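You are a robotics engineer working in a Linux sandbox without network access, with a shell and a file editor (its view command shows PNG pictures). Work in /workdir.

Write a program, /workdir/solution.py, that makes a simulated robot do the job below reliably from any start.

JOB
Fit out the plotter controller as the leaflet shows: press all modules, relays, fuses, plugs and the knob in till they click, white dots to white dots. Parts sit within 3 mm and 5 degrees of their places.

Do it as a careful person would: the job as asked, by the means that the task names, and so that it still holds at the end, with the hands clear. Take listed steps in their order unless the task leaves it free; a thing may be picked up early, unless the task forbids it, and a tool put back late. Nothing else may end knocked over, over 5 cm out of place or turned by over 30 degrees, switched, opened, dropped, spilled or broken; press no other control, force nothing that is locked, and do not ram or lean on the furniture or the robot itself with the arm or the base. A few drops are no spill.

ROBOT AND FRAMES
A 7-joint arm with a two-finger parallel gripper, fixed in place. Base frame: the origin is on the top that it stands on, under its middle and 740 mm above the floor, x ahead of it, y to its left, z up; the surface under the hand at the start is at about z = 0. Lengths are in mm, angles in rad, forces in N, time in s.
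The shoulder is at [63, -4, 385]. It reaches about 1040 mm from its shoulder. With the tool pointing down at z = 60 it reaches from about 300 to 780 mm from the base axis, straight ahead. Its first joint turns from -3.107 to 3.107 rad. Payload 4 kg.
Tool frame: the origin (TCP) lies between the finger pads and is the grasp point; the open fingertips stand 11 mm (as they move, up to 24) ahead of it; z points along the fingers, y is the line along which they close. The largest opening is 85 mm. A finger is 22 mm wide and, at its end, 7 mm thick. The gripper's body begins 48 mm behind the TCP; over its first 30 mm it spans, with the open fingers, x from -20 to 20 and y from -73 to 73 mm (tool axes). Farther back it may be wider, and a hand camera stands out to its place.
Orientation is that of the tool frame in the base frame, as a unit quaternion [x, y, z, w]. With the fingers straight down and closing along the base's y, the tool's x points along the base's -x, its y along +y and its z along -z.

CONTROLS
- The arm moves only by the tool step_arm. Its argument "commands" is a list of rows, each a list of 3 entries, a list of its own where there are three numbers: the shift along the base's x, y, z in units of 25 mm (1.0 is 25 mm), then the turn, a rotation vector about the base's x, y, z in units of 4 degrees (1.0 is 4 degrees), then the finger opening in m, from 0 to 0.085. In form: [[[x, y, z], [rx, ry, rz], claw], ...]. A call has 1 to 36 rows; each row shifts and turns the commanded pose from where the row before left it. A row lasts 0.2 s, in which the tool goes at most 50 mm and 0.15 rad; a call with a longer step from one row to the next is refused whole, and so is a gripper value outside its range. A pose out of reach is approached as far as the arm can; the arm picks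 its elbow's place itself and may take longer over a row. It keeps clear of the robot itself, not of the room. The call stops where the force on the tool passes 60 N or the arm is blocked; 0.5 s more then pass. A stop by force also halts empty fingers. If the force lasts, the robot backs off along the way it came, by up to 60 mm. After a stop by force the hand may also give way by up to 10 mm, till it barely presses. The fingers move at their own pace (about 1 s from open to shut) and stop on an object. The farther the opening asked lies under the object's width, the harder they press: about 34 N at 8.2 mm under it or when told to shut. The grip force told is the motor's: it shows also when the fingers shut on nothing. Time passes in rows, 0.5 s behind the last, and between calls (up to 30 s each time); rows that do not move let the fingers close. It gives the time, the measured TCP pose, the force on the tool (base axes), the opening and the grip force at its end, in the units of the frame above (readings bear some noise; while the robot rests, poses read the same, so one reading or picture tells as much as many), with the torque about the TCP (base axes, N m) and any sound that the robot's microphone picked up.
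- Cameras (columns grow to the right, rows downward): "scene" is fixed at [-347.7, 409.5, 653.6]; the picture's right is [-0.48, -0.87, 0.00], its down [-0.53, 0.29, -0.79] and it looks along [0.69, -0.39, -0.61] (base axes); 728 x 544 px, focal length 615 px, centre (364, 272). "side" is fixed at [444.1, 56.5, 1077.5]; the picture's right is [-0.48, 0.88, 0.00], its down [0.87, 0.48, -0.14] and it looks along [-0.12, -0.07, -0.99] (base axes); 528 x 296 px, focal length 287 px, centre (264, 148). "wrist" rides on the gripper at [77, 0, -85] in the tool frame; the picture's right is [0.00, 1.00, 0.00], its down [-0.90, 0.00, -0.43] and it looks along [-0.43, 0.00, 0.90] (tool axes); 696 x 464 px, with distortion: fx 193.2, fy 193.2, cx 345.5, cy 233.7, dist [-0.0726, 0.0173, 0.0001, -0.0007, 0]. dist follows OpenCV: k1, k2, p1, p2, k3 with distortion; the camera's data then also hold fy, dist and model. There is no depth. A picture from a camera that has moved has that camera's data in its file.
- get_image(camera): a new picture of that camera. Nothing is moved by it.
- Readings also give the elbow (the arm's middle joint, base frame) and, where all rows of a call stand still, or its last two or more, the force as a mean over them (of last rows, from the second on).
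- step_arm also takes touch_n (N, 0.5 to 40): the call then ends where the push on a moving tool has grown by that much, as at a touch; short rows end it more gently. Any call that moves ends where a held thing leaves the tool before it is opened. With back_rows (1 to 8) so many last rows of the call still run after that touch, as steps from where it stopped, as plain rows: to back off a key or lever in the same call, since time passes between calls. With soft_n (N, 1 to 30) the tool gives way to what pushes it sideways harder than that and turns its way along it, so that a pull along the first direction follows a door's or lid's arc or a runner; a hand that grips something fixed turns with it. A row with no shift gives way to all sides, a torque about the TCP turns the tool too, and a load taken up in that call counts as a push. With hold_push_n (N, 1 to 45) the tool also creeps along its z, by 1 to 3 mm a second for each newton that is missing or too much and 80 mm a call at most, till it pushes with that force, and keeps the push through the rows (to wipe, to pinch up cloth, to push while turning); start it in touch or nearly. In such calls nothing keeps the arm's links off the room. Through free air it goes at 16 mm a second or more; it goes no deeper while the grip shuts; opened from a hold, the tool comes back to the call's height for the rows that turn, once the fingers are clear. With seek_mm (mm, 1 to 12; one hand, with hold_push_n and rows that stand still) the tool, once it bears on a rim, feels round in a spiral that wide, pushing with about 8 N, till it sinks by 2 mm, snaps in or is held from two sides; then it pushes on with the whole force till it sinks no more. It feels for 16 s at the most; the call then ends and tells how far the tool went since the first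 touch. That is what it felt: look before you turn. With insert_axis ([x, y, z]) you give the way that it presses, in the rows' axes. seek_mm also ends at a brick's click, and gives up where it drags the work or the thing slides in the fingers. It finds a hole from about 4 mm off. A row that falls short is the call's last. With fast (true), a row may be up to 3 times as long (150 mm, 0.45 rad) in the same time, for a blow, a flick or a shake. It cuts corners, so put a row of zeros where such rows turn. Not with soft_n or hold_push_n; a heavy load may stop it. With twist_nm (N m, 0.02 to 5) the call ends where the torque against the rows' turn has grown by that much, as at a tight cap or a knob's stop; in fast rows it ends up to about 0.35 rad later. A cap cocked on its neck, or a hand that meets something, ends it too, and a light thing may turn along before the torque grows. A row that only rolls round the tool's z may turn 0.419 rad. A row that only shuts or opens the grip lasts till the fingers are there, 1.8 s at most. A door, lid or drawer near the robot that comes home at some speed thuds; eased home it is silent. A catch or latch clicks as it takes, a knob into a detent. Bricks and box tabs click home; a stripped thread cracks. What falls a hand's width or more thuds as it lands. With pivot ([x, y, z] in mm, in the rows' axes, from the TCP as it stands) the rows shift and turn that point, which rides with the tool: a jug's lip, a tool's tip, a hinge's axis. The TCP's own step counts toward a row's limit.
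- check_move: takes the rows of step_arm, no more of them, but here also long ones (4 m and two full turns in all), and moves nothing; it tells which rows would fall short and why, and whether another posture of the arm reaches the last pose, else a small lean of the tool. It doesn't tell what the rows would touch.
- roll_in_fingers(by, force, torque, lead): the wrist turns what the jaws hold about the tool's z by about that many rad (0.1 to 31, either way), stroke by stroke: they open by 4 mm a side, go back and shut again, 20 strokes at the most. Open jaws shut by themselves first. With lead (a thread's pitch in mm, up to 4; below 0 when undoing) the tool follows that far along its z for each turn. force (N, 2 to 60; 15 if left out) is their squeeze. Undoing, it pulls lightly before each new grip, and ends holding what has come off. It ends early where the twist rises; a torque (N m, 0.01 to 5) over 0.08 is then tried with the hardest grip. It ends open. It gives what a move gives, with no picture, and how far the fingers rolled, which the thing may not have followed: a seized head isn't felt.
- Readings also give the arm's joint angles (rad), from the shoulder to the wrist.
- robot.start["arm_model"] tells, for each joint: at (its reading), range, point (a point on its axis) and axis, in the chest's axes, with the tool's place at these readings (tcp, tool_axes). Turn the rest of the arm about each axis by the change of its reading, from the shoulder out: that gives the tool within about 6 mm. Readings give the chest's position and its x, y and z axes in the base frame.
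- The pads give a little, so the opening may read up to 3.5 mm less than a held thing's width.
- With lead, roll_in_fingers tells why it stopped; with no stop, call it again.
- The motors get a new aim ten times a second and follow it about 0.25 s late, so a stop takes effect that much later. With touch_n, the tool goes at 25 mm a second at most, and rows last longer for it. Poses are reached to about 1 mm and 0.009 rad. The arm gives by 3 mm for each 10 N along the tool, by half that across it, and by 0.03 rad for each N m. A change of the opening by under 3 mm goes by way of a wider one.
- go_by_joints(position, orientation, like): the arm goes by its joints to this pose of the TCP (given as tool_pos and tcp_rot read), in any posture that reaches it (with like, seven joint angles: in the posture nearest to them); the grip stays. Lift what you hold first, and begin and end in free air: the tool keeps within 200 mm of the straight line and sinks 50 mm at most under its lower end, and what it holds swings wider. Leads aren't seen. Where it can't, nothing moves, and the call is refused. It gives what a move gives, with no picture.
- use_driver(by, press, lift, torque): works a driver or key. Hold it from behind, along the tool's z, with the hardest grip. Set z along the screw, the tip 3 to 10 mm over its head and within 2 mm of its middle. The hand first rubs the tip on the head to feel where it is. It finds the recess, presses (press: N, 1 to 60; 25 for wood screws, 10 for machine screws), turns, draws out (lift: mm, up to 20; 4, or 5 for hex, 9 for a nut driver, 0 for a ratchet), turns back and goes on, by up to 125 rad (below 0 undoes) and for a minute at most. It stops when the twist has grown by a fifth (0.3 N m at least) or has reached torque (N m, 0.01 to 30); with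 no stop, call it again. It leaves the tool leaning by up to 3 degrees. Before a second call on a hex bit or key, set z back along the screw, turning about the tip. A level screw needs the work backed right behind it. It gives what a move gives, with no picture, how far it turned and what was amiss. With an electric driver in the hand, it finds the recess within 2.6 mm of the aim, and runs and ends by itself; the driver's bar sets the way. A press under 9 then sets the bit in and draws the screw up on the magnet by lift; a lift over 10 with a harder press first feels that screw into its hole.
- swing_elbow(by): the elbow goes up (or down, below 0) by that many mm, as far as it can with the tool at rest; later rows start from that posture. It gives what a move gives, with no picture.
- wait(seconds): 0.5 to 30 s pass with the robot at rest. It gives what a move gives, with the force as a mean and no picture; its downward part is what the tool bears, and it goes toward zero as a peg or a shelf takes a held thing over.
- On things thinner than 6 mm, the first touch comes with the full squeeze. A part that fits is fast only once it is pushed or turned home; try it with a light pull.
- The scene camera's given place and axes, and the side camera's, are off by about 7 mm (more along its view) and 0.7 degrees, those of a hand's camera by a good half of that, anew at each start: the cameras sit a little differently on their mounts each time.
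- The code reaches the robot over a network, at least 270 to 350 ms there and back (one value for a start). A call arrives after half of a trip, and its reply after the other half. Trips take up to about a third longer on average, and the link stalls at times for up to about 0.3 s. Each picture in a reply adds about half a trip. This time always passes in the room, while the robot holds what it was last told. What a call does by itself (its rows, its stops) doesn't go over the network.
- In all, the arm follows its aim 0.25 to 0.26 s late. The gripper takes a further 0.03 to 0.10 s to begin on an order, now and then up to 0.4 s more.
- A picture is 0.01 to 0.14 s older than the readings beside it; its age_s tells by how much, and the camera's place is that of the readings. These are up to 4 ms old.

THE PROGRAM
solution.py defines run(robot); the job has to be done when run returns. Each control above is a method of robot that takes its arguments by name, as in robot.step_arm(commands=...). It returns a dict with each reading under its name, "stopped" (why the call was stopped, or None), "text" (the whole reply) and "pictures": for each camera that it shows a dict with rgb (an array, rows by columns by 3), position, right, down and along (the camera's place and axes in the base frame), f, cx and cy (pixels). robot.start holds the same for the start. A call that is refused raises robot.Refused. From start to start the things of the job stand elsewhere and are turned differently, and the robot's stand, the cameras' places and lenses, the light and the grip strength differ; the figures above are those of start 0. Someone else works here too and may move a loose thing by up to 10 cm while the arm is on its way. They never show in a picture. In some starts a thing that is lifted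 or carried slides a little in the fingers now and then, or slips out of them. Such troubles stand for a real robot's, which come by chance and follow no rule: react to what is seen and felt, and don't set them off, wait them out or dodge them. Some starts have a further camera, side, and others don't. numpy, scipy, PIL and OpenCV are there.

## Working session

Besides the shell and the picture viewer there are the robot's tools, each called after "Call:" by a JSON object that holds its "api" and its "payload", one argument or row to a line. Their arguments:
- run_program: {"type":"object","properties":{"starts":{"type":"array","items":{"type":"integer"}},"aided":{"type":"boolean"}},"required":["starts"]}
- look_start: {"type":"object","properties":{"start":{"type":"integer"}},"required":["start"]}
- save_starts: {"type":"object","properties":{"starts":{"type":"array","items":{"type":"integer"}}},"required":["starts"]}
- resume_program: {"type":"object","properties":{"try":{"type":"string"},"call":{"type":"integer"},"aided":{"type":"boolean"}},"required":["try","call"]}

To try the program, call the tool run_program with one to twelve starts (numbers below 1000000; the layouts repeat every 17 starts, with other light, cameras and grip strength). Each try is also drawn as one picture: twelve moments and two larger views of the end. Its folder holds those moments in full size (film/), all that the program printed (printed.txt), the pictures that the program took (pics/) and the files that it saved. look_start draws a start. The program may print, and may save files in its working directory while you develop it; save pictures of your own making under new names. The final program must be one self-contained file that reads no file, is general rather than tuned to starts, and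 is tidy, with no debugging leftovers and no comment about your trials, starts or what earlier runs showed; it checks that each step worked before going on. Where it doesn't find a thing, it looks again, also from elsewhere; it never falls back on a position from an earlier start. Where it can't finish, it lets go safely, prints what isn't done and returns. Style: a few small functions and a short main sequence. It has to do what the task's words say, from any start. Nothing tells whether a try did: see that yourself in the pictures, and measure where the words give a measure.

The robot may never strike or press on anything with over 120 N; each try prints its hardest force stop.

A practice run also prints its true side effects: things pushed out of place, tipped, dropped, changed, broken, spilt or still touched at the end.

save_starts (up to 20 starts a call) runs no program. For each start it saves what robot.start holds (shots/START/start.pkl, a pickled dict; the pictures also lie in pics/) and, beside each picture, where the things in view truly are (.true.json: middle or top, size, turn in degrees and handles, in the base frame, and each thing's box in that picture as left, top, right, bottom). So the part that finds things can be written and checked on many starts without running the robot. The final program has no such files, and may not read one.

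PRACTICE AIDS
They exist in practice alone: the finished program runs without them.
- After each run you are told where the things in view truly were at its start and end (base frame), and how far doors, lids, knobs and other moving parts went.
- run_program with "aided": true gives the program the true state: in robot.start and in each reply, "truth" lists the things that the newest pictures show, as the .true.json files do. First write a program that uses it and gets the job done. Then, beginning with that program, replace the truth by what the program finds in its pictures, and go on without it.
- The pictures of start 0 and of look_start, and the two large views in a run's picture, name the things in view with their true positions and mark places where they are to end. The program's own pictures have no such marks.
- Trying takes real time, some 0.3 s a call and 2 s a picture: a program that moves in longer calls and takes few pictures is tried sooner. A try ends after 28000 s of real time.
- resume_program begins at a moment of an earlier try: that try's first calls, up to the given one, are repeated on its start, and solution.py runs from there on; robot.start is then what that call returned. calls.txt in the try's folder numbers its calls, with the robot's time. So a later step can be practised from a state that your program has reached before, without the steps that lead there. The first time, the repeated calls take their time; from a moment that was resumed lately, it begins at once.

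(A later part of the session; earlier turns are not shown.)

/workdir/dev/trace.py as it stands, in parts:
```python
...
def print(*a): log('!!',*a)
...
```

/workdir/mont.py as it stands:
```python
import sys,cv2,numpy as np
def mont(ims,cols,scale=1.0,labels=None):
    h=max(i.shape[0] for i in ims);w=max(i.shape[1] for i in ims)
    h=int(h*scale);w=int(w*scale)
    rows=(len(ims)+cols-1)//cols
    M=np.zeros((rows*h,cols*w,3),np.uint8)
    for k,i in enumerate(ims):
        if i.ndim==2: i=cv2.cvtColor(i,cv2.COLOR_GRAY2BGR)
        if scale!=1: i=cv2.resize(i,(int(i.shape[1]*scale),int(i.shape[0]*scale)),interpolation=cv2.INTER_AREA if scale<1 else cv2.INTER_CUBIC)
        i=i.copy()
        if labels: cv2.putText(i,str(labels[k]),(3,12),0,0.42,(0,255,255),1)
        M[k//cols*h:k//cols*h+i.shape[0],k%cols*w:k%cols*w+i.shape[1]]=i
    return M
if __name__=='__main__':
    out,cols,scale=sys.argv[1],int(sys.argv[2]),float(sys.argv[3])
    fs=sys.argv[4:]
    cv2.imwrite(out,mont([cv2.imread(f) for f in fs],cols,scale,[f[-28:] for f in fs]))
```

Call:
{"api": "run_program", "payload": {
  "starts": [2023,2024,2025,2026,2027,2028,2029,2030,2031,2036,2037,2039]
}}

```text
start 2023: the program ran to its end; ended at 1984 s after 886 calls; force stops 0; side effects: none; picture: runs/025_start2023/film.png
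truly, at the start (base frame, mm): controller main board middle [378.0, 95.0, 21.0], turned -45.0 degrees; purple driver module middle [285.0, 339.0, 11.0], turned -96.0 degrees; purple driver module middle [327.0, 254.0, 20.0], turned 57.0 degrees; purple driver module middle [309.0, -55.0, 11.0], turned -1.0 degrees; purple driver module middle [403.0, 233.0, 11.0], turned 6.0 degrees; green motor plug middle [254.0, -12.0, 11.0], turned -122.0 degrees; green motor plug middle [470.0, -83.0, 20.0], turned 125.0 degrees; green motor plug middle [444.0, -25.0, 6.0], turned -118.0 degrees; green motor plug middle [426.0, -147.0, 20.0], turned -123.0 degrees; orange power plug middle [423.0, -203.0, 8.0], turned -145.0 degrees; red blade fuse middle [562.0, -2.0, 13.0], turned 57.0 degrees; yellow blade fuse middle [585.0, -83.0, 12.0], turned 17.0 degrees; blue relay middle [689.0, 39.0, 11.0], turned 132.0 degrees; blue relay middle [684.0, -179.0, 11.0], turned 168.0 degrees; red processor module middle [207.0, 154.0, 18.0], turned 77.0 degrees; grey display module middle [54.0, 307.0, 13.0], turned 3.0 degrees
truly, at the end (base frame, mm): controller main board middle [378.0, 95.0, 21.0], turned -45.0 degrees; purple driver module middle [329.0, 159.0, 33.0], turned -45.0 degrees; purple driver module middle [388.0, 100.0, 33.0], turned -45.0 degrees; purple driver module middle [358.0, 129.0, 33.0], turned -45.0 degrees; purple driver module middle [418.0, 70.0, 33.0], turned -45.0 degrees; green motor plug middle [419.0, 131.0, 34.0], turned -45.0 degrees; green motor plug middle [389.0, 161.0, 34.0], turned -45.0 degrees; green motor plug middle [360.0, 190.0, 34.0], turned -45.0 degrees; green motor plug middle [449.0, 101.0, 34.0], turned -45.0 degrees; orange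 power plug middle [477.0, 73.0, 34.0], turned -45.0 degrees; red blade fuse middle [455.0, 50.0, 32.0], turned -45.0 degrees; yellow blade fuse middle [432.0, 27.0, 32.0], turned -45.0 degrees; blue relay middle [387.0, 25.0, 33.0], turned -45.0 degrees; blue relay middle [409.0, 2.0, 33.0], turned -45.0 degrees; red processor module middle [294.0, 120.0, 31.0], turned -45.0 degrees; grey display module middle [336.0, 79.0, 31.0], turned -45.0 degrees
the fingers missed the red fuse
the display slipped out of the fingers
16 parts clicked home.

start 2024: the program ran to its end; ended at 1751 s after 697 calls; force stops 0; side effects: none; picture: runs/025_start2024/film.png
truly, at the start (base frame, mm): controller main board middle [350.0, -335.0, 21.0], turned 180.0 degrees; purple driver module middle [586.0, -218.0, 20.0], turned 180.0 degrees; purple driver module middle [247.0, -458.0, 11.0], turned -79.0 degrees; purple driver module middle [617.0, -388.0, 20.0], turned -140.0 degrees; purple driver module middle [573.0, -161.0, 11.0], turned 31.0 degrees; green motor plug middle [-106.0, -328.0, 11.0], turned 117.0 degrees; green motor plug middle [80.0, -406.0, 20.0], turned -37.0 degrees; green motor plug middle [202.0, -351.0, 6.0], turned 73.0 degrees; green motor plug middle [77.0, -586.0, 11.0], turned 119.0 degrees; orange power plug middle [508.0, -293.0, 20.0], turned 105.0 degrees; red blade fuse middle [350.0, -169.0, 3.0], turned -44.0 degrees; yellow blade fuse middle [293.0, -231.0, 3.0], turned 34.0 degrees; blue relay middle [-5.0, -270.0, 20.0], turned 113.0 degrees; blue relay middle [245.0, -191.0, 11.0], turned 32.0 degrees; red processor module middle [662.0, -430.0, 18.0], turned -150.0 degrees; grey display module middle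 [611.0, -262.0, 17.0], turned 12.0 degrees
truly, at the end (base frame, mm): controller main board middle [350.0, -335.0, 21.0], turned 180.0 degrees; purple driver module middle [388.0, -345.0, 33.0], turned 180.0 degrees; purple driver module middle [304.0, -345.0, 33.0], turned 180.0 degrees; purple driver module middle [346.0, -345.0, 33.0], turned 180.0 degrees; purple driver module middle [430.0, -345.0, 33.0], turned 180.0 degrees; green motor plug middle [304.0, -389.0, 34.0], turned 180.0 degrees; green motor plug middle [430.0, -389.0, 34.0], turned 179.0 degrees; green motor plug middle [346.0, -389.0, 34.0], turned -180.0 degrees; green motor plug middle [388.0, -389.0, 34.0], turned 180.0 degrees; orange power plug middle [264.0, -389.0, 34.0], turned 180.0 degrees; red blade fuse middle [264.0, -357.0, 32.0], turned 180.0 degrees; yellow blade fuse middle [264.0, -325.0, 32.0], turned 180.0 degrees; blue relay middle [262.0, -291.0, 33.0], turned -180.0 degrees; blue relay middle [294.0, -291.0, 33.0], turned -180.0 degrees; red processor module middle [427.0, -293.0, 31.0], turned 180.0 degrees; grey display module middle [368.0, -293.0, 31.0], turned -180.0 degrees
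the motor plug slipped out of the fingers
the motor plug slipped out of the fingers
the display is no longer where it was
the fingers met something
16 parts clicked home.

start 2025: the program ran to its end; ended at 1880 s after 793 calls; force stops 0; side effects: none; picture: runs/025_start2025/film.png
truly, at the start (base frame, mm): controller main board middle [335.0, 400.0, 21.0], turned -90.0 degrees; purple driver module middle [414.0, 676.0, 20.0], turned 31.0 degrees; purple driver module middle [159.0, 479.0, 11.0], turned 178.0 degrees; purple driver module middle [222.0, 549.0, 20.0], turned -74.0 degrees; purple driver module middle [171.0, 688.0, 11.0], turned -138.0 degrees; green motor plug middle [148.0, 398.0, 11.0], turned -104.0 degrees; green motor plug middle [217.0, 407.0, 11.0], turned -32.0 degrees; green motor plug middle [498.0, 27.0, 11.0], turned 166.0 degrees; green motor plug middle [330.0, 195.0, 20.0], turned -154.0 degrees; orange power plug middle [268.0, 116.0, 20.0], turned -133.0 degrees; red blade fuse middle [381.0, 264.0, 6.0], turned -153.0 degrees; yellow blade fuse middle [355.0, 76.0, 12.0], turned 178.0 degrees; blue relay middle [159.0, 239.0, 8.0], turned -87.0 degrees; blue relay middle [362.0, 11.0, 11.0], turned -124.0 degrees; red processor module middle [246.0, 716.0, 18.0], turned 116.0 degrees; grey display module middle [181.0, 552.0, 12.0], turned -98.0 degrees
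truly, at the end (base frame, mm): controller main board middle [335.0, 400.0, 21.0], turned -90.0 degrees; purple driver module middle [345.0, 354.0, 33.0], turned -90.0 degrees; purple driver module middle [345.0, 438.0, 33.0], turned -90.0 degrees; purple driver module middle [345.0, 480.0, 33.0], turned -90.0 degrees; purple driver module middle [345.0, 396.0, 33.0], turned -90.0 degrees; green motor plug middle [389.0, 480.0, 34.0], turned -90.0 degrees; green motor plug middle [389.0, 354.0, 34.0], turned -90.0 degrees; green motor plug middle [389.0, 396.0, 34.0], turned -90.0 degrees; green motor plug middle [389.0, 438.0, 34.0], turned -90.0 degrees; orange power plug middle [389.0, 314.0, 34.0], turned -90.0 degrees; red blade fuse middle [357.0, 314.0, 32.0], turned -90.0 degrees; yellow blade fuse middle [325.0, 314.0, 32.0], turned -90.0 degrees; blue relay middle [291.0, 344.0, 33.0], turned -90.0 degrees; blue relay middle [291.0, 312.0, 33.0], turned -90.0 degrees; red processor module middle [293.0, 477.0, 31.0], turned -90.0 degrees; grey display module middle [293.0, 418.0, 31.0], turned -90.0 degrees
the driver slipped out of the fingers
the driver slipped out of the fingers
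the relay slipped out of the fingers
16 parts clicked home.

start 2026: the program ran to its end; ended at 1732 s after 726 calls; force stops 0; side effects: none; picture: runs/025_start2026/film.png
truly, at the start (base frame, mm): controller main board middle [450.0, -285.0, 21.0], turned 180.0 degrees; purple driver module middle [822.0, -287.0, 20.0], turned -94.0 degrees; purple driver module middle [703.0, -219.0, 20.0], turned 93.0 degrees; purple driver module middle [773.0, -159.0, 20.0], turned -33.0 degrees; purple driver module middle [327.0, -403.0, 11.0], turned -75.0 degrees; green motor plug middle [203.0, -145.0, 20.0], turned -156.0 degrees; green motor plug middle [93.0, -238.0, 20.0], turned 169.0 degrees; green motor plug middle [338.0, -132.0, 6.0], turned -118.0 degrees; green motor plug middle [222.0, -286.0, 20.0], turned 157.0 degrees; orange power plug middle [361.0, -90.0, 11.0], turned 28.0 degrees; red blade fuse middle [114.0, -170.0, 12.0], turned 163.0 degrees; yellow blade fuse middle [318.0, -27.0, 3.0], turned -155.0 degrees; blue relay middle [106.0, -360.0, 17.0], turned 90.0 degrees; blue relay middle [300.0, -204.0, 20.0], turned 28.0 degrees; red processor module middle [455.0, -165.0, 9.0], turned -28.0 degrees; grey display module middle [626.0, -205.0, 17.0], turned -123.0 degrees
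truly, at the end (base frame, mm): controller main board middle [450.0, -285.0, 21.0], turned 180.0 degrees; purple driver module middle [530.0, -295.0, 33.0], turned 180.0 degrees; purple driver module middle [488.0, -295.0, 33.0], turned -180.0 degrees; purple driver module middle [446.0, -295.0, 33.0], turned 180.0 degrees; purple driver module middle [404.0, -295.0, 33.0], turned 180.0 degrees; green motor plug middle [446.0, -339.0, 34.0], turned 180.0 degrees; green motor plug middle [404.0, -339.0, 34.0], turned 180.0 degrees; green motor plug middle [530.0, -339.0, 34.0], turned 180.0 degrees; green motor plug middle [488.0, -339.0, 34.0], turned 179.0 degrees; orange power plug middle [364.0, -339.0, 34.0], turned -180.0 degrees; red blade fuse middle [364.0, -307.0, 32.0], turned 180.0 degrees; yellow blade fuse middle [364.0, -275.0, 32.0], turned 180.0 degrees; blue relay middle [394.0, -241.0, 33.0], turned 180.0 degrees; blue relay middle [362.0, -241.0, 33.0], turned 180.0 degrees; red processor module middle [527.0, -243.0, 31.0], turned -180.0 degrees; grey display module middle [468.0, -243.0, 31.0], turned -180.0 degrees
the relay slipped out of the fingers
16 parts clicked home.

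start 2027: the program ran to its end; ended at 1744 s after 749 calls; force stops 0; side effects: none; picture: runs/025_start2027/film.png
truly, at the start (base frame, mm): controller main board middle [439.0, -115.0, 21.0], turned 99.0 degrees; purple driver module middle [829.0, -445.0, 11.0], turned -151.0 degrees; purple driver module middle [672.0, -96.0, 11.0], turned -126.0 degrees; purple driver module middle [381.0, -322.0, 11.0], turned -91.0 degrees; purple driver module middle [700.0, -204.0, 20.0], turned 97.0 degrees; green motor plug middle [246.0, -244.0, 20.0], turned 69.0 degrees; green motor plug middle [50.0, -272.0, 6.0], turned 118.0 degrees; green motor plug middle [81.0, -408.0, 6.0], turned 17.0 degrees; green motor plug middle [35.0, -207.0, 6.0], turned -93.0 degrees; orange power plug middle [581.0, -255.0, 11.0], turned 56.0 degrees; red blade fuse middle [129.0, -397.0, 3.0], turned 93.0 degrees; yellow blade fuse middle [345.0, -373.0, 3.0], turned 117.0 degrees; blue relay middle [440.0, -371.0, 11.0], turned 13.0 degrees; blue relay middle [207.0, -485.0, 11.0], turned 137.0 degrees; red processor module middle [649.0, -165.0, 18.0], turned 75.0 degrees; grey display module middle [795.0, -183.0, 17.0], turned 24.0 degrees
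truly, at the end (base frame, mm): controller main board middle [439.0, -115.0, 21.0], turned 99.0 degrees; purple driver module middle [441.0, -196.0, 33.0], turned 99.0 degrees; purple driver module middle [429.0, -113.0, 33.0], turned 98.0 degrees; purple driver module middle [422.0, -71.0, 33.0], turned 98.0 degrees; purple driver module middle [435.0, -154.0, 33.0], turned 99.0 degrees; green motor plug middle [379.0, -78.0, 34.0], turned 98.0 degrees; green motor plug middle [385.0, -119.0, 34.0], turned 99.0 degrees; green motor plug middle [391.0, -160.0, 34.0], turned 99.0 degrees; green motor plug middle [398.0, -202.0, 34.0], turned 99.0 degrees; orange power plug middle [373.0, -38.0, 34.0], turned 99.0 degrees; red blade fuse middle [404.0, -33.0, 32.0], turned 99.0 degrees; yellow blade fuse middle [436.0, -28.0, 32.0], turned -81.0 degrees; blue relay middle [469.0, -21.0, 33.0], turned 98.0 degrees; blue relay middle [474.0, -53.0, 33.0], turned 98.0 degrees; red processor module middle [492.0, -185.0, 31.0], turned 99.0 degrees; grey display module middle [483.0, -127.0, 31.0], turned 98.0 degrees
16 parts clicked home.

start 2028: the program ran to its end; ended at 1989 s after 845 calls; force stops 0; side effects: none; picture: runs/025_start2028/film.png
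truly, at the start (base frame, mm): controller main board middle [391.0, -94.0, 21.0], turned -136.0 degrees; purple driver module middle [324.0, 140.0, 11.0], turned 151.0 degrees; purple driver module middle [613.0, -35.0, 11.0], turned -69.0 degrees; purple driver module middle [480.0, 206.0, 20.0], turned -114.0 degrees; purple driver module middle [397.0, 134.0, 20.0], turned 170.0 degrees; green motor plug middle [212.0, -274.0, 20.0], turned -173.0 degrees; green motor plug middle [54.0, -296.0, 20.0], turned 64.0 degrees; green motor plug middle [267.0, -150.0, 6.0], turned 129.0 degrees; green motor plug middle [234.0, -476.0, 11.0], turned 140.0 degrees; orange power plug middle [220.0, -400.0, 11.0], turned 61.0 degrees; red blade fuse middle [192.0, -306.0, 12.0], turned -118.0 degrees; yellow blade fuse middle [187.0, -93.0, 3.0], turned 41.0 degrees; blue relay middle [78.0, -365.0, 10.0], turned -176.0 degrees; blue relay middle [261.0, -68.0, 11.0], turned -159.0 degrees; red processor module middle [692.0, -73.0, 9.0], turned 68.0 degrees; grey display module middle [658.0, 143.0, 17.0], turned 35.0 degrees
truly, at the end (base frame, mm): controller main board middle [391.0, -93.0, 21.0], turned -136.0 degrees; purple driver module middle [455.0, -45.0, 33.0], turned -136.0 degrees; purple driver module middle [365.0, -133.0, 33.0], turned -136.0 degrees; purple driver module middle [395.0, -103.0, 33.0], turned -136.0 degrees; purple driver module middle [425.0, -74.0, 33.0], turned -136.0 degrees; green motor plug middle [426.0, -135.0, 34.0], turned -136.0 degrees; green motor plug middle [486.0, -76.0, 34.0], turned -136.0 degrees; green motor plug middle [456.0, -105.0, 34.0], turned -136.0 degrees; green motor plug middle [395.0, -164.0, 34.0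], turned -136.0 degrees; orange power plug middle [367.0, -192.0, 34.0], turned -136.0 degrees; red blade fuse middle [345.0, -169.0, 32.0], turned -136.0 degrees; yellow blade fuse middle [322.0, -146.0, 32.0], turned -136.0 degrees; blue relay middle [320.0, -101.0, 33.0], turned -136.0 degrees; blue relay middle [297.0, -123.0, 33.0], turned -135.0 degrees; red processor module middle [416.0, -10.0, 31.0], turned -136.0 degrees; grey display module middle [375.0, -51.0, 31.0], turned -136.0 degrees
the motor plug slipped out of the fingers
the processor slipped out of the fingers
the processor slipped out of the fingers
16 parts clicked home.

start 2029: the program ran to its end; ended at 1753 s after 751 calls; force stops 0; side effects: none; picture: runs/025_start2029/film.png
truly, at the start (base frame, mm): controller main board middle [350.0, -335.0, 21.0], turned 180.0 degrees; purple driver module middle [612.0, -235.0, 20.0], turned 71.0 degrees; purple driver module middle [710.0, -231.0, 20.0], turned 75.0 degrees; purple driver module middle [542.0, -207.0, 20.0], turned -97.0 degrees; purple driver module middle [589.0, -144.0, 11.0], turned 83.0 degrees; green motor plug middle [-70.0, -296.0, 11.0], turned -120.0 degrees; green motor plug middle [144.0, -219.0, 20.0], turned -133.0 degrees; green motor plug middle [81.0, -264.0, 20.0], turned 113.0 degrees; green motor plug middle [220.0, -279.0, 6.0], turned -92.0 degrees; orange power plug middle [348.0, -152.0, 11.0], turned 174.0 degrees; red blade fuse middle [235.0, -226.0, 3.0], turned -163.0 degrees; yellow blade fuse middle [-5.0, -422.0, 12.0], turned -148.0 degrees; blue relay middle [415.0, -108.0, 11.0], turned -118.0 degrees; blue relay middle [81.0, -498.0, 11.0], turned -117.0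 degrees; red processor module middle [586.0, -339.0, 18.0], turned 55.0 degrees; grey display module middle [511.0, -307.0, 17.0], turned -10.0 degrees
truly, at the end (base frame, mm): controller main board middle [350.0, -335.0, 21.0], turned -180.0 degrees; purple driver module middle [388.0, -345.0, 33.0], turned -180.0 degrees; purple driver module middle [304.0, -345.0, 33.0], turned -180.0 degrees; purple driver module middle [346.0, -345.0, 33.0], turned -180.0 degrees; purple driver module middle [430.0, -345.0, 33.0], turned -180.0 degrees; green motor plug middle [430.0, -389.0, 34.0], turned -180.0 degrees; green motor plug middle [388.0, -389.0, 34.0], turned 180.0 degrees; green motor plug middle [346.0, -389.0, 34.0], turned -180.0 degrees; green motor plug middle [304.0, -389.0, 34.0], turned -180.0 degrees; orange power plug middle [264.0, -389.0, 34.0], turned 180.0 degrees; red blade fuse middle [264.0, -357.0, 32.0], turned -180.0 degrees; yellow blade fuse middle [264.0, -325.0, 32.0], turned -180.0 degrees; blue relay middle [294.0, -291.0, 33.0], turned -180.0 degrees; blue relay middle [262.0, -291.0, 33.0], turned -180.0 degrees; red processor module middle [427.0, -293.0, 31.0], turned -180.0 degrees; grey display module middle [368.0, -293.0, 31.0], turned -180.0 degrees
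the motor plug slipped out over its socket
the motor plug is no longer where it was
the driver slipped out over its socket
the driver slipped out of the fingers
16 parts clicked home.

start 2030: the program ran to its end; ended at 1415 s after 597 calls; force stops 0; side effects: none; picture: runs/025_start2030/film.png
truly, at the start (base frame, mm): controller main board middle [370.0, 200.0, 21.0], turned -94.0 degrees; purple driver module middle [228.0, 575.0, 20.0], turned 148.0 degrees; purple driver module middle [333.0, 534.0, 20.0], turned 6.0 degrees; purple driver module middle [178.0, 303.0, 11.0], turned -42.0 degrees; purple driver module middle [155.0, 215.0, 11.0], turned 102.0 degrees; green motor plug middle [572.0, -85.0, 11.0], turned -148.0 degrees; green motor plug middle [524.0, -203.0, 11.0], turned -71.0 degrees; green motor plug middle [346.0, -139.0, 20.0], turned -25.0 degrees; green motor plug middle [261.0, -57.0, 20.0], turned 145.0 degrees; orange power plug middle [423.0, -51.0, 20.0], turned -150.0 degrees; red blade fuse middle [230.0, -129.0, 12.0], turned 73.0 degrees; yellow blade fuse middle [358.0, -230.0, 3.0], turned 26.0 degrees; blue relay middle [270.0, -251.0, 11.0], turned -150.0 degrees; blue relay middle [345.0, -91.0, 20.0], turned 157.0 degrees; red processor module middle [169.0, 359.0, 14.0], turned -167.0 degrees; grey display module middle [418.0, 509.0, 17.0], turned -27.0 degrees
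truly, at the end (base frame, mm): controller main board middle [370.0, 200.0, 21.0], turned -94.0 degrees; purple driver module middle [382.0, 237.0, 33.0], turned -94.0 degrees; purple driver module middle [380.0, 196.0, 33.0], turned -94.0 degrees; purple driver module middle [385.0, 279.0, 33.0], turned -94.0 degrees; purple driver module middle [377.0, 154.0, 33.0], turned -94.0 degrees; green motor plug middle [429.0, 277.0, 34.0], turned -94.0 degrees; green motor plug middle [421.0, 151.0, 34.0], turned -94.0 degrees; green motor plug middle [424.0, 193.0, 34.0], turned -94.0 degrees; green motor plug middle [426.0, 235.0, 34.0], turned -94.0 degrees; orange power plug middle [418.0, 111.0, 34.0], turned -94.0 degrees; red blade fuse middle [386.0, 113.0, 32.0], turned -94.0 degrees; yellow blade fuse middle [354.0, 115.0, 32.0], turned -94.0 degrees; blue relay middle [322.0, 147.0, 33.0], turned -94.0 degrees; blue relay middle [320.0, 115.0, 33.0], turned -94.0 degrees; red processor module middle [333.0, 279.0, 31.0], turned -94.0 degrees; grey display module middle [329.0, 221.0, 31.0], turned -94.0 degrees
16 parts clicked home.

start 2031: the program ran to its end; ended at 1591 s after 666 calls; force stops 0; side effects: none; picture: runs/025_start2031/film.png
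truly, at the start (base frame, mm): controller main board middle [295.0, 333.0, 21.0], turned -1.0 degrees; purple driver module middle [39.0, 319.0, 20.0], turned 166.0 degrees; purple driver module middle [13.0, 476.0, 8.0], turned 5.0 degrees; purple driver module middle [53.0, 419.0, 20.0], turned 12.0 degrees; purple driver module middle [-90.0, 273.0, 11.0], turned -162.0 degrees; green motor plug middle [456.0, 233.0, 20.0], turned -35.0 degrees; green motor plug middle [641.0, 316.0, 20.0], turned 171.0 degrees; green motor plug middle [667.0, 468.0, 11.0], turned -64.0 degrees; green motor plug middle [739.0, 284.0, 11.0], turned 110.0 degrees; orange power plug middle [573.0, 240.0, 20.0], turned -80.0 degrees; red blade fuse middle [614.0, 213.0, 12.0], turned -164.0 degrees; yellow blade fuse middle [414.0, 129.0, 3.0], turned 146.0 degrees; blue relay middle [519.0, 319.0, 20.0], turned -47.0 degrees; blue relay middle [444.0, 185.0, 11.0], turned 67.0 degrees; red processor module middle [201.0, 444.0, 9.0], turned 3.0 degrees; grey display module middle [308.0, 185.0, 8.0], turned -116.0 degrees
truly, at the end (base frame, mm): controller main board middle [295.0, 333.0, 21.0], turned -1.0 degrees; purple driver module middle [257.0, 343.0, 33.0], turned 0.0 degrees; purple driver module middle [299.0, 343.0, 33.0], turned -1.0 degrees; purple driver module middle [215.0, 343.0, 33.0], turned 0.0 degrees; purple driver module middle [341.0, 342.0, 33.0], turned 0.0 degrees; green motor plug middle [258.0, 387.0, 34.0], turned -1.0 degrees; green motor plug middle [300.0, 387.0, 34.0], turned -1.0 degrees; green motor plug middle [215.0, 387.0, 34.0], turned -1.0 degrees; green motor plug middle [342.0, 386.0, 34.0], turned 0.0 degrees; orange power plug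 middle [382.0, 386.0, 34.0], turned 0.0 degrees; red blade fuse middle [382.0, 354.0, 33.0], turned -1.0 degrees; yellow blade fuse middle [381.0, 322.0, 32.0], turned -1.0 degrees; blue relay middle [351.0, 288.0, 33.0], turned 0.0 degrees; blue relay middle [383.0, 288.0, 33.0], turned -1.0 degrees; red processor module middle [218.0, 291.0, 31.0], turned -1.0 degrees; grey display module middle [276.0, 291.0, 31.0], turned 0.0 degrees
the place is out of reach
16 parts clicked home.

start 2036: the program ran to its end; ended at 2502 s after 955 calls; force stops 0; side effects: none; picture: runs/025_start2036/film.png
truly, at the start (base frame, mm): controller main board middle [348.0, 458.0, 21.0], turned -89.0 degrees; purple driver module middle [91.0, 600.0, 11.0], turned -137.0 degrees; purple driver module middle [546.0, 758.0, 11.0], turned 133.0 degrees; purple driver module middle [170.0, 780.0, 11.0], turned -83.0 degrees; purple driver module middle [348.0, 625.0, 20.0], turned -152.0 degrees; green motor plug middle [360.0, 44.0, 11.0], turned 117.0 degrees; green motor plug middle [511.0, 142.0, 11.0], turned 15.0 degrees; green motor plug middle [218.0, 316.0, 11.0], turned -27.0 degrees; green motor plug middle [219.0, 192.0, 20.0], turned 75.0 degrees; orange power plug middle [540.0, 221.0, 11.0], turned 150.0 degrees; red blade fuse middle [338.0, 281.0, 12.0], turned 18.0 degrees; yellow blade fuse middle [249.0, 246.0, 13.0], turned 76.0 degrees; blue relay middle [230.0, 536.0, 11.0], turned -20.0 degrees; blue relay middle [169.0, 524.0, 11.0], turned 90.0 degrees; red processor module middle [229.0, 623.0, 18.0], turned 62.0 degrees; grey display module middle [296.0, 637.0, 17.0], turned 26.0 degrees
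truly, at the end (base frame, mm): controller main board middle [348.0, 458.0, 21.0], turned -89.0 degrees; purple driver module middle [358.0, 496.0, 33.0], turned -89.0 degrees; purple driver module middle [359.0, 412.0, 33.0], turned -89.0 degrees; purple driver module middle [358.0, 538.0, 33.0], turned -89.0 degrees; purple driver module middle [358.0, 454.0, 33.0], turned -89.0 degrees; green motor plug middle [401.0, 538.0, 34.0], turned -90.0 degrees; green motor plug middle [403.0, 412.0, 34.0], turned -90.0 degrees; green motor plug middle [402.0, 454.0, 34.0], turned -90.0 degrees; green motor plug middle [402.0, 496.0, 34.0], turned -90.0 degrees; orange power plug middle [403.0, 372.0, 34.0], turned -90.0 degrees; red blade fuse middle [371.0, 372.0, 32.0], turned -89.0 degrees; yellow blade fuse middle [339.0, 372.0, 32.0], turned -89.0 degrees; blue relay middle [305.0, 370.0, 33.0], turned -90.0 degrees; blue relay middle [305.0, 402.0, 33.0], turned -89.0 degrees; red processor module middle [305.0, 534.0, 31.0], turned -90.0 degrees; grey display module middle [306.0, 475.0, 31.0], turned -90.0 degrees
the motor plug slipped out over its socket
no motor plug was found
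the power plug slipped out of the fingers
the driver slipped out of the fingers
16 parts clicked home.

start 2037: the program ran to its end; ended at 1553 s after 640 calls; force stops 0; side effects: none; picture: runs/025_start2037/film.png
truly, at the start (base frame, mm): controller main board middle [285.0, 400.0, 21.0], turned -90.0 degrees; purple driver module middle [161.0, 506.0, 11.0], turned -83.0 degrees; purple driver module middle [180.0, 639.0, 20.0], turned 163.0 degrees; purple driver module middle [40.0, 506.0, 11.0], turned 94.0 degrees; purple driver module middle [40.0, 670.0, 11.0], turned 160.0 degrees; green motor plug middle [407.0, 290.0, 11.0], turned -117.0 degrees; green motor plug middle [138.0, 287.0, 11.0], turned -51.0 degrees; green motor plug middle [231.0, 74.0, 20.0], turned -27.0 degrees; green motor plug middle [391.0, 248.0, 11.0], turned -137.0 degrees; orange power plug middle [353.0, 66.0, 20.0], turned 26.0 degrees; red blade fuse middle [532.0, 114.0, 3.0], turned 16.0 degrees; yellow blade fuse middle [416.0, 95.0, 3.0], turned -30.0 degrees; blue relay middle [50.0, 373.0, 11.0], turned 146.0 degrees; blue relay middle [139.0, 152.0, 20.0], turned 139.0 degrees; red processor module middle [285.0, 765.0, 18.0], turned 20.0 degrees; grey display module middle [112.0, 400.0, 8.0], turned 43.0 degrees
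truly, at the end (base frame, mm): controller main board middle [285.0, 400.0, 21.0], turned -90.0 degrees; purple driver module middle [295.0, 438.0, 33.0], turned -90.0 degrees; purple driver module middle [295.0, 480.0, 33.0], turned -90.0 degrees; purple driver module middle [295.0, 354.0, 33.0], turned -90.0 degrees; purple driver module middle [295.0, 396.0, 33.0], turned -90.0 degrees; green motor plug middle [339.0, 396.0, 34.0], turned -90.0 degrees; green motor plug middle [339.0, 354.0, 34.0], turned -90.0 degrees; green motor plug middle [339.0, 480.0, 34.0], turned -90.0 degrees; green motor plug middle [339.0, 438.0, 34.0], turned -90.0 degrees; orange power plug middle [339.0, 314.0, 34.0], turned -90.0 degrees; red blade fuse middle [307.0, 314.0, 32.0], turned 90.0 degrees; yellow blade fuse middle [275.0, 314.0, 32.0], turned -90.0 degrees; blue relay middle [241.0, 312.0, 33.0], turned -90.0 degrees; blue relay middle [241.0, 344.0, 33.0], turned -90.0 degrees; red processor module middle [243.0, 477.0, 31.0], turned -90.0 degrees; grey display module middle [243.0, 418.0, 31.0], turned -90.0 degrees
16 parts clicked home.

start 2039: the program ran to its end; ended at 1602 s after 662 calls; force stops 0; side effects: none; picture: runs/025_start2039/film.png
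truly, at the start (base frame, mm): controller main board middle [520.0, 46.0, 21.0], turned -135.0 degrees; purple driver module middle [699.0, 194.0, 20.0], turned 62.0 degrees; purple driver module middle [705.0, 341.0, 20.0], turned 142.0 degrees; purple driver module middle [633.0, 146.0, 20.0], turned -87.0 degrees; purple driver module middle [778.0, 304.0, 20.0], turned 19.0 degrees; green motor plug middle [389.0, 184.0, 11.0], turned -80.0 degrees; green motor plug middle [223.0, -170.0, 20.0], turned 136.0 degrees; green motor plug middle [414.0, -296.0, 11.0], turned -102.0 degrees; green motor plug middle [451.0, -173.0, 11.0], turned 98.0 degrees; orange power plug middle [346.0, -144.0, 20.0], turned 6.0 degrees; red blade fuse middle [468.0, -99.0, 7.0], turned 139.0 degrees; yellow blade fuse middle [491.0, -306.0, 3.0], turned -109.0 degrees; blue relay middle [414.0, 105.0, 11.0], turned 12.0 degrees; blue relay middle [372.0, 4.0, 10.0], turned 158.0 degrees; red processor module middle [675.0, 278.0, 18.0], turned -19.0 degrees; grey display module middle [492.0, 223.0, 8.0], turned 2.0 degrees
truly, at the end (base frame, mm): controller main board middle [520.0, 46.0, 21.0], turned -135.0 degrees; purple driver module middle [554.0, 66.0, 33.0], turned -135.0 degrees; purple driver module middle [583.0, 95.0, 33.0], turned -135.0 degrees; purple driver module middle [524.0, 36.0, 33.0], turned -135.0 degrees; purple driver module middle [494.0, 6.0, 33.0], turned -135.0 degrees; green motor plug middle [555.0, 5.0, 34.0], turned -136.0 degrees; green motor plug middle [585.0, 35.0, 34.0], turned -135.0 degrees; green motor plug middle [525.0, -25.0, 34.0], turned -135.0 degrees; green motor plug middle [615.0, 64.0, 34.0], turned -135.0 degrees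; orange power plug middle [497.0, -53.0, 34.0], turned -135.0 degrees; red blade fuse middle [475.0, -30.0, 32.0], turned -135.0 degrees; yellow blade fuse middle [452.0, -8.0, 32.0], turned -135.0 degrees; blue relay middle [426.0, 15.0, 33.0], turned -135.0 degrees; blue relay middle [449.0, 38.0, 33.0], turned -135.0 degrees; red processor module middle [544.0, 130.0, 31.0], turned -135.0 degrees; grey display module middle [503.0, 89.0, 31.0], turned -135.0 degrees
16 parts clicked home.
```

```bash
cd /workdir && ls runs/025_start2023 runs/025_start2023/film; ls runs/025_start2023/pics | tail -4; python3 -c "
import cv2,glob
for f in sorted(glob.glob('runs/025_start2023/film/*.png'))+['runs/025_start2023/film.png']: print(f,cv2.imread(f).shape)" | tail -5
```

```text
runs/025_start2023:
calls.txt
film
film.png
pics
printed.txt
solution.py

runs/025_start2023/film:
00_0s.png
01_57s.png
02_136s.png
03_201s.png
04_291s.png
05_486s.png
06_685s.png
07_1046s.png
08_1226s.png
09_1434s.png
10_1765s.png
11_1984s.png
921_wrist.json
921_wrist.png
934_wrist.json
934_wrist.png
runs/025_start2023/film/08_1226s.png (400, 640, 3)
runs/025_start2023/film/09_1434s.png (400, 640, 3)
runs/025_start2023/film/10_1765s.png (400, 640, 3)
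runs/025_start2023/film/11_1984s.png (400, 640, 3)
runs/025_start2023/film.png (1000, 1280, 3)
```

View /workdir/runs/025_start2023/film.png

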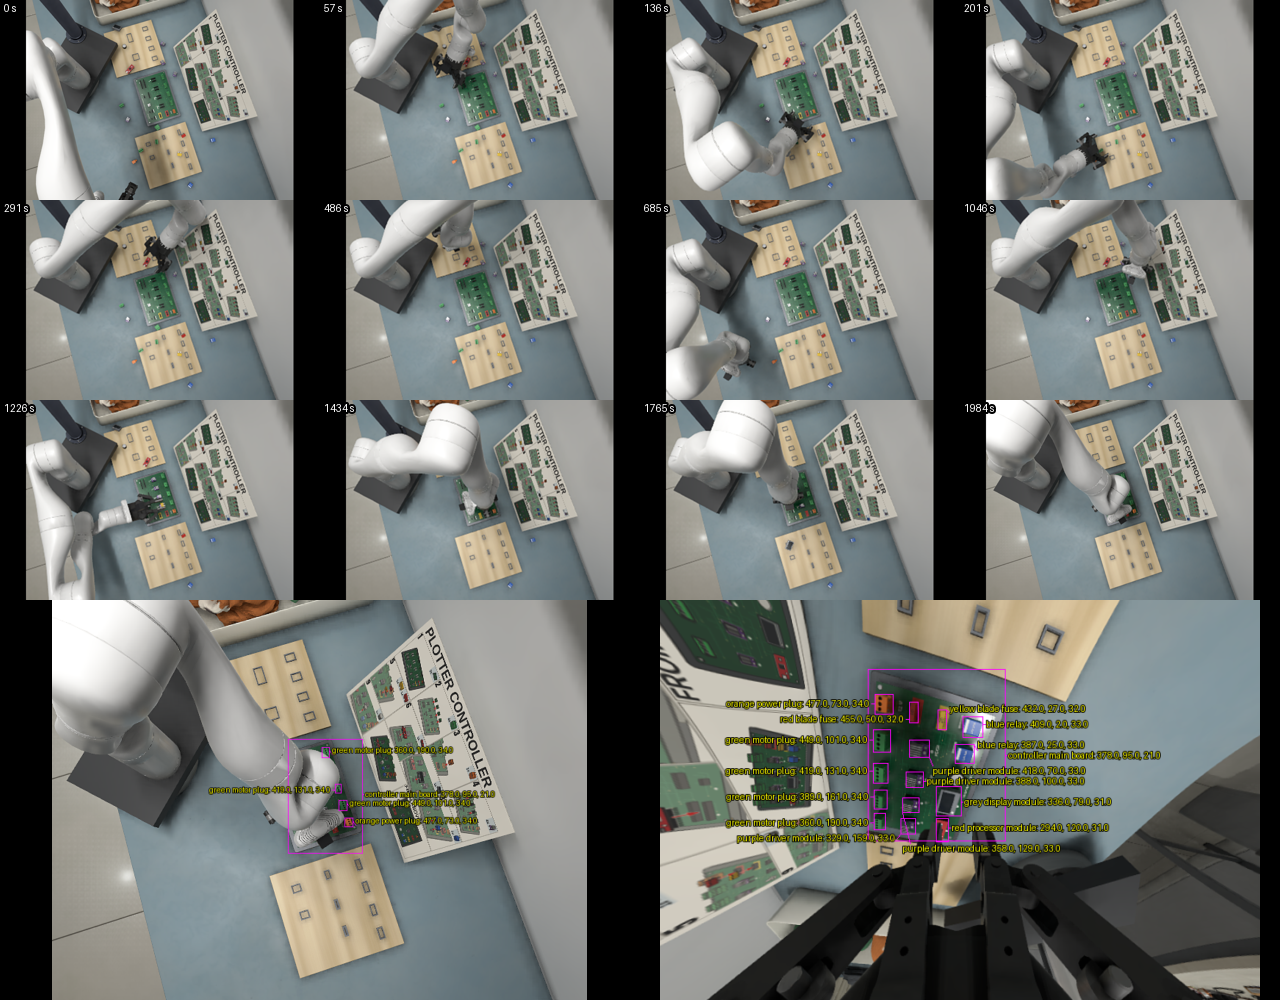

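```bash
cd /workdir && tail -8 runs/025_start2023/calls.txt | cut -c1-250; python3 - <<'E'
import cv2,glob,sys
sys.path.insert(0,'/workdir')
from mont import mont
fs=sorted(glob.glob('runs/025_*/film.png'))
cv2.imwrite('tmp/a.png',mont([cv2.imread(f)[720:840,895:1025] for f in fs],4,2.4,[f[14:18] for f in fs]))
E
```

```text
879 1968.2 s step_arm
880 1969.4 s step_arm
881 1970.6 s step_arm
882 1971.8 s step_arm
883 1977.2 s step_arm
884 1978.8 s step_arm
885 1980.6 s step_arm
886 1984.0 s step_arm
```

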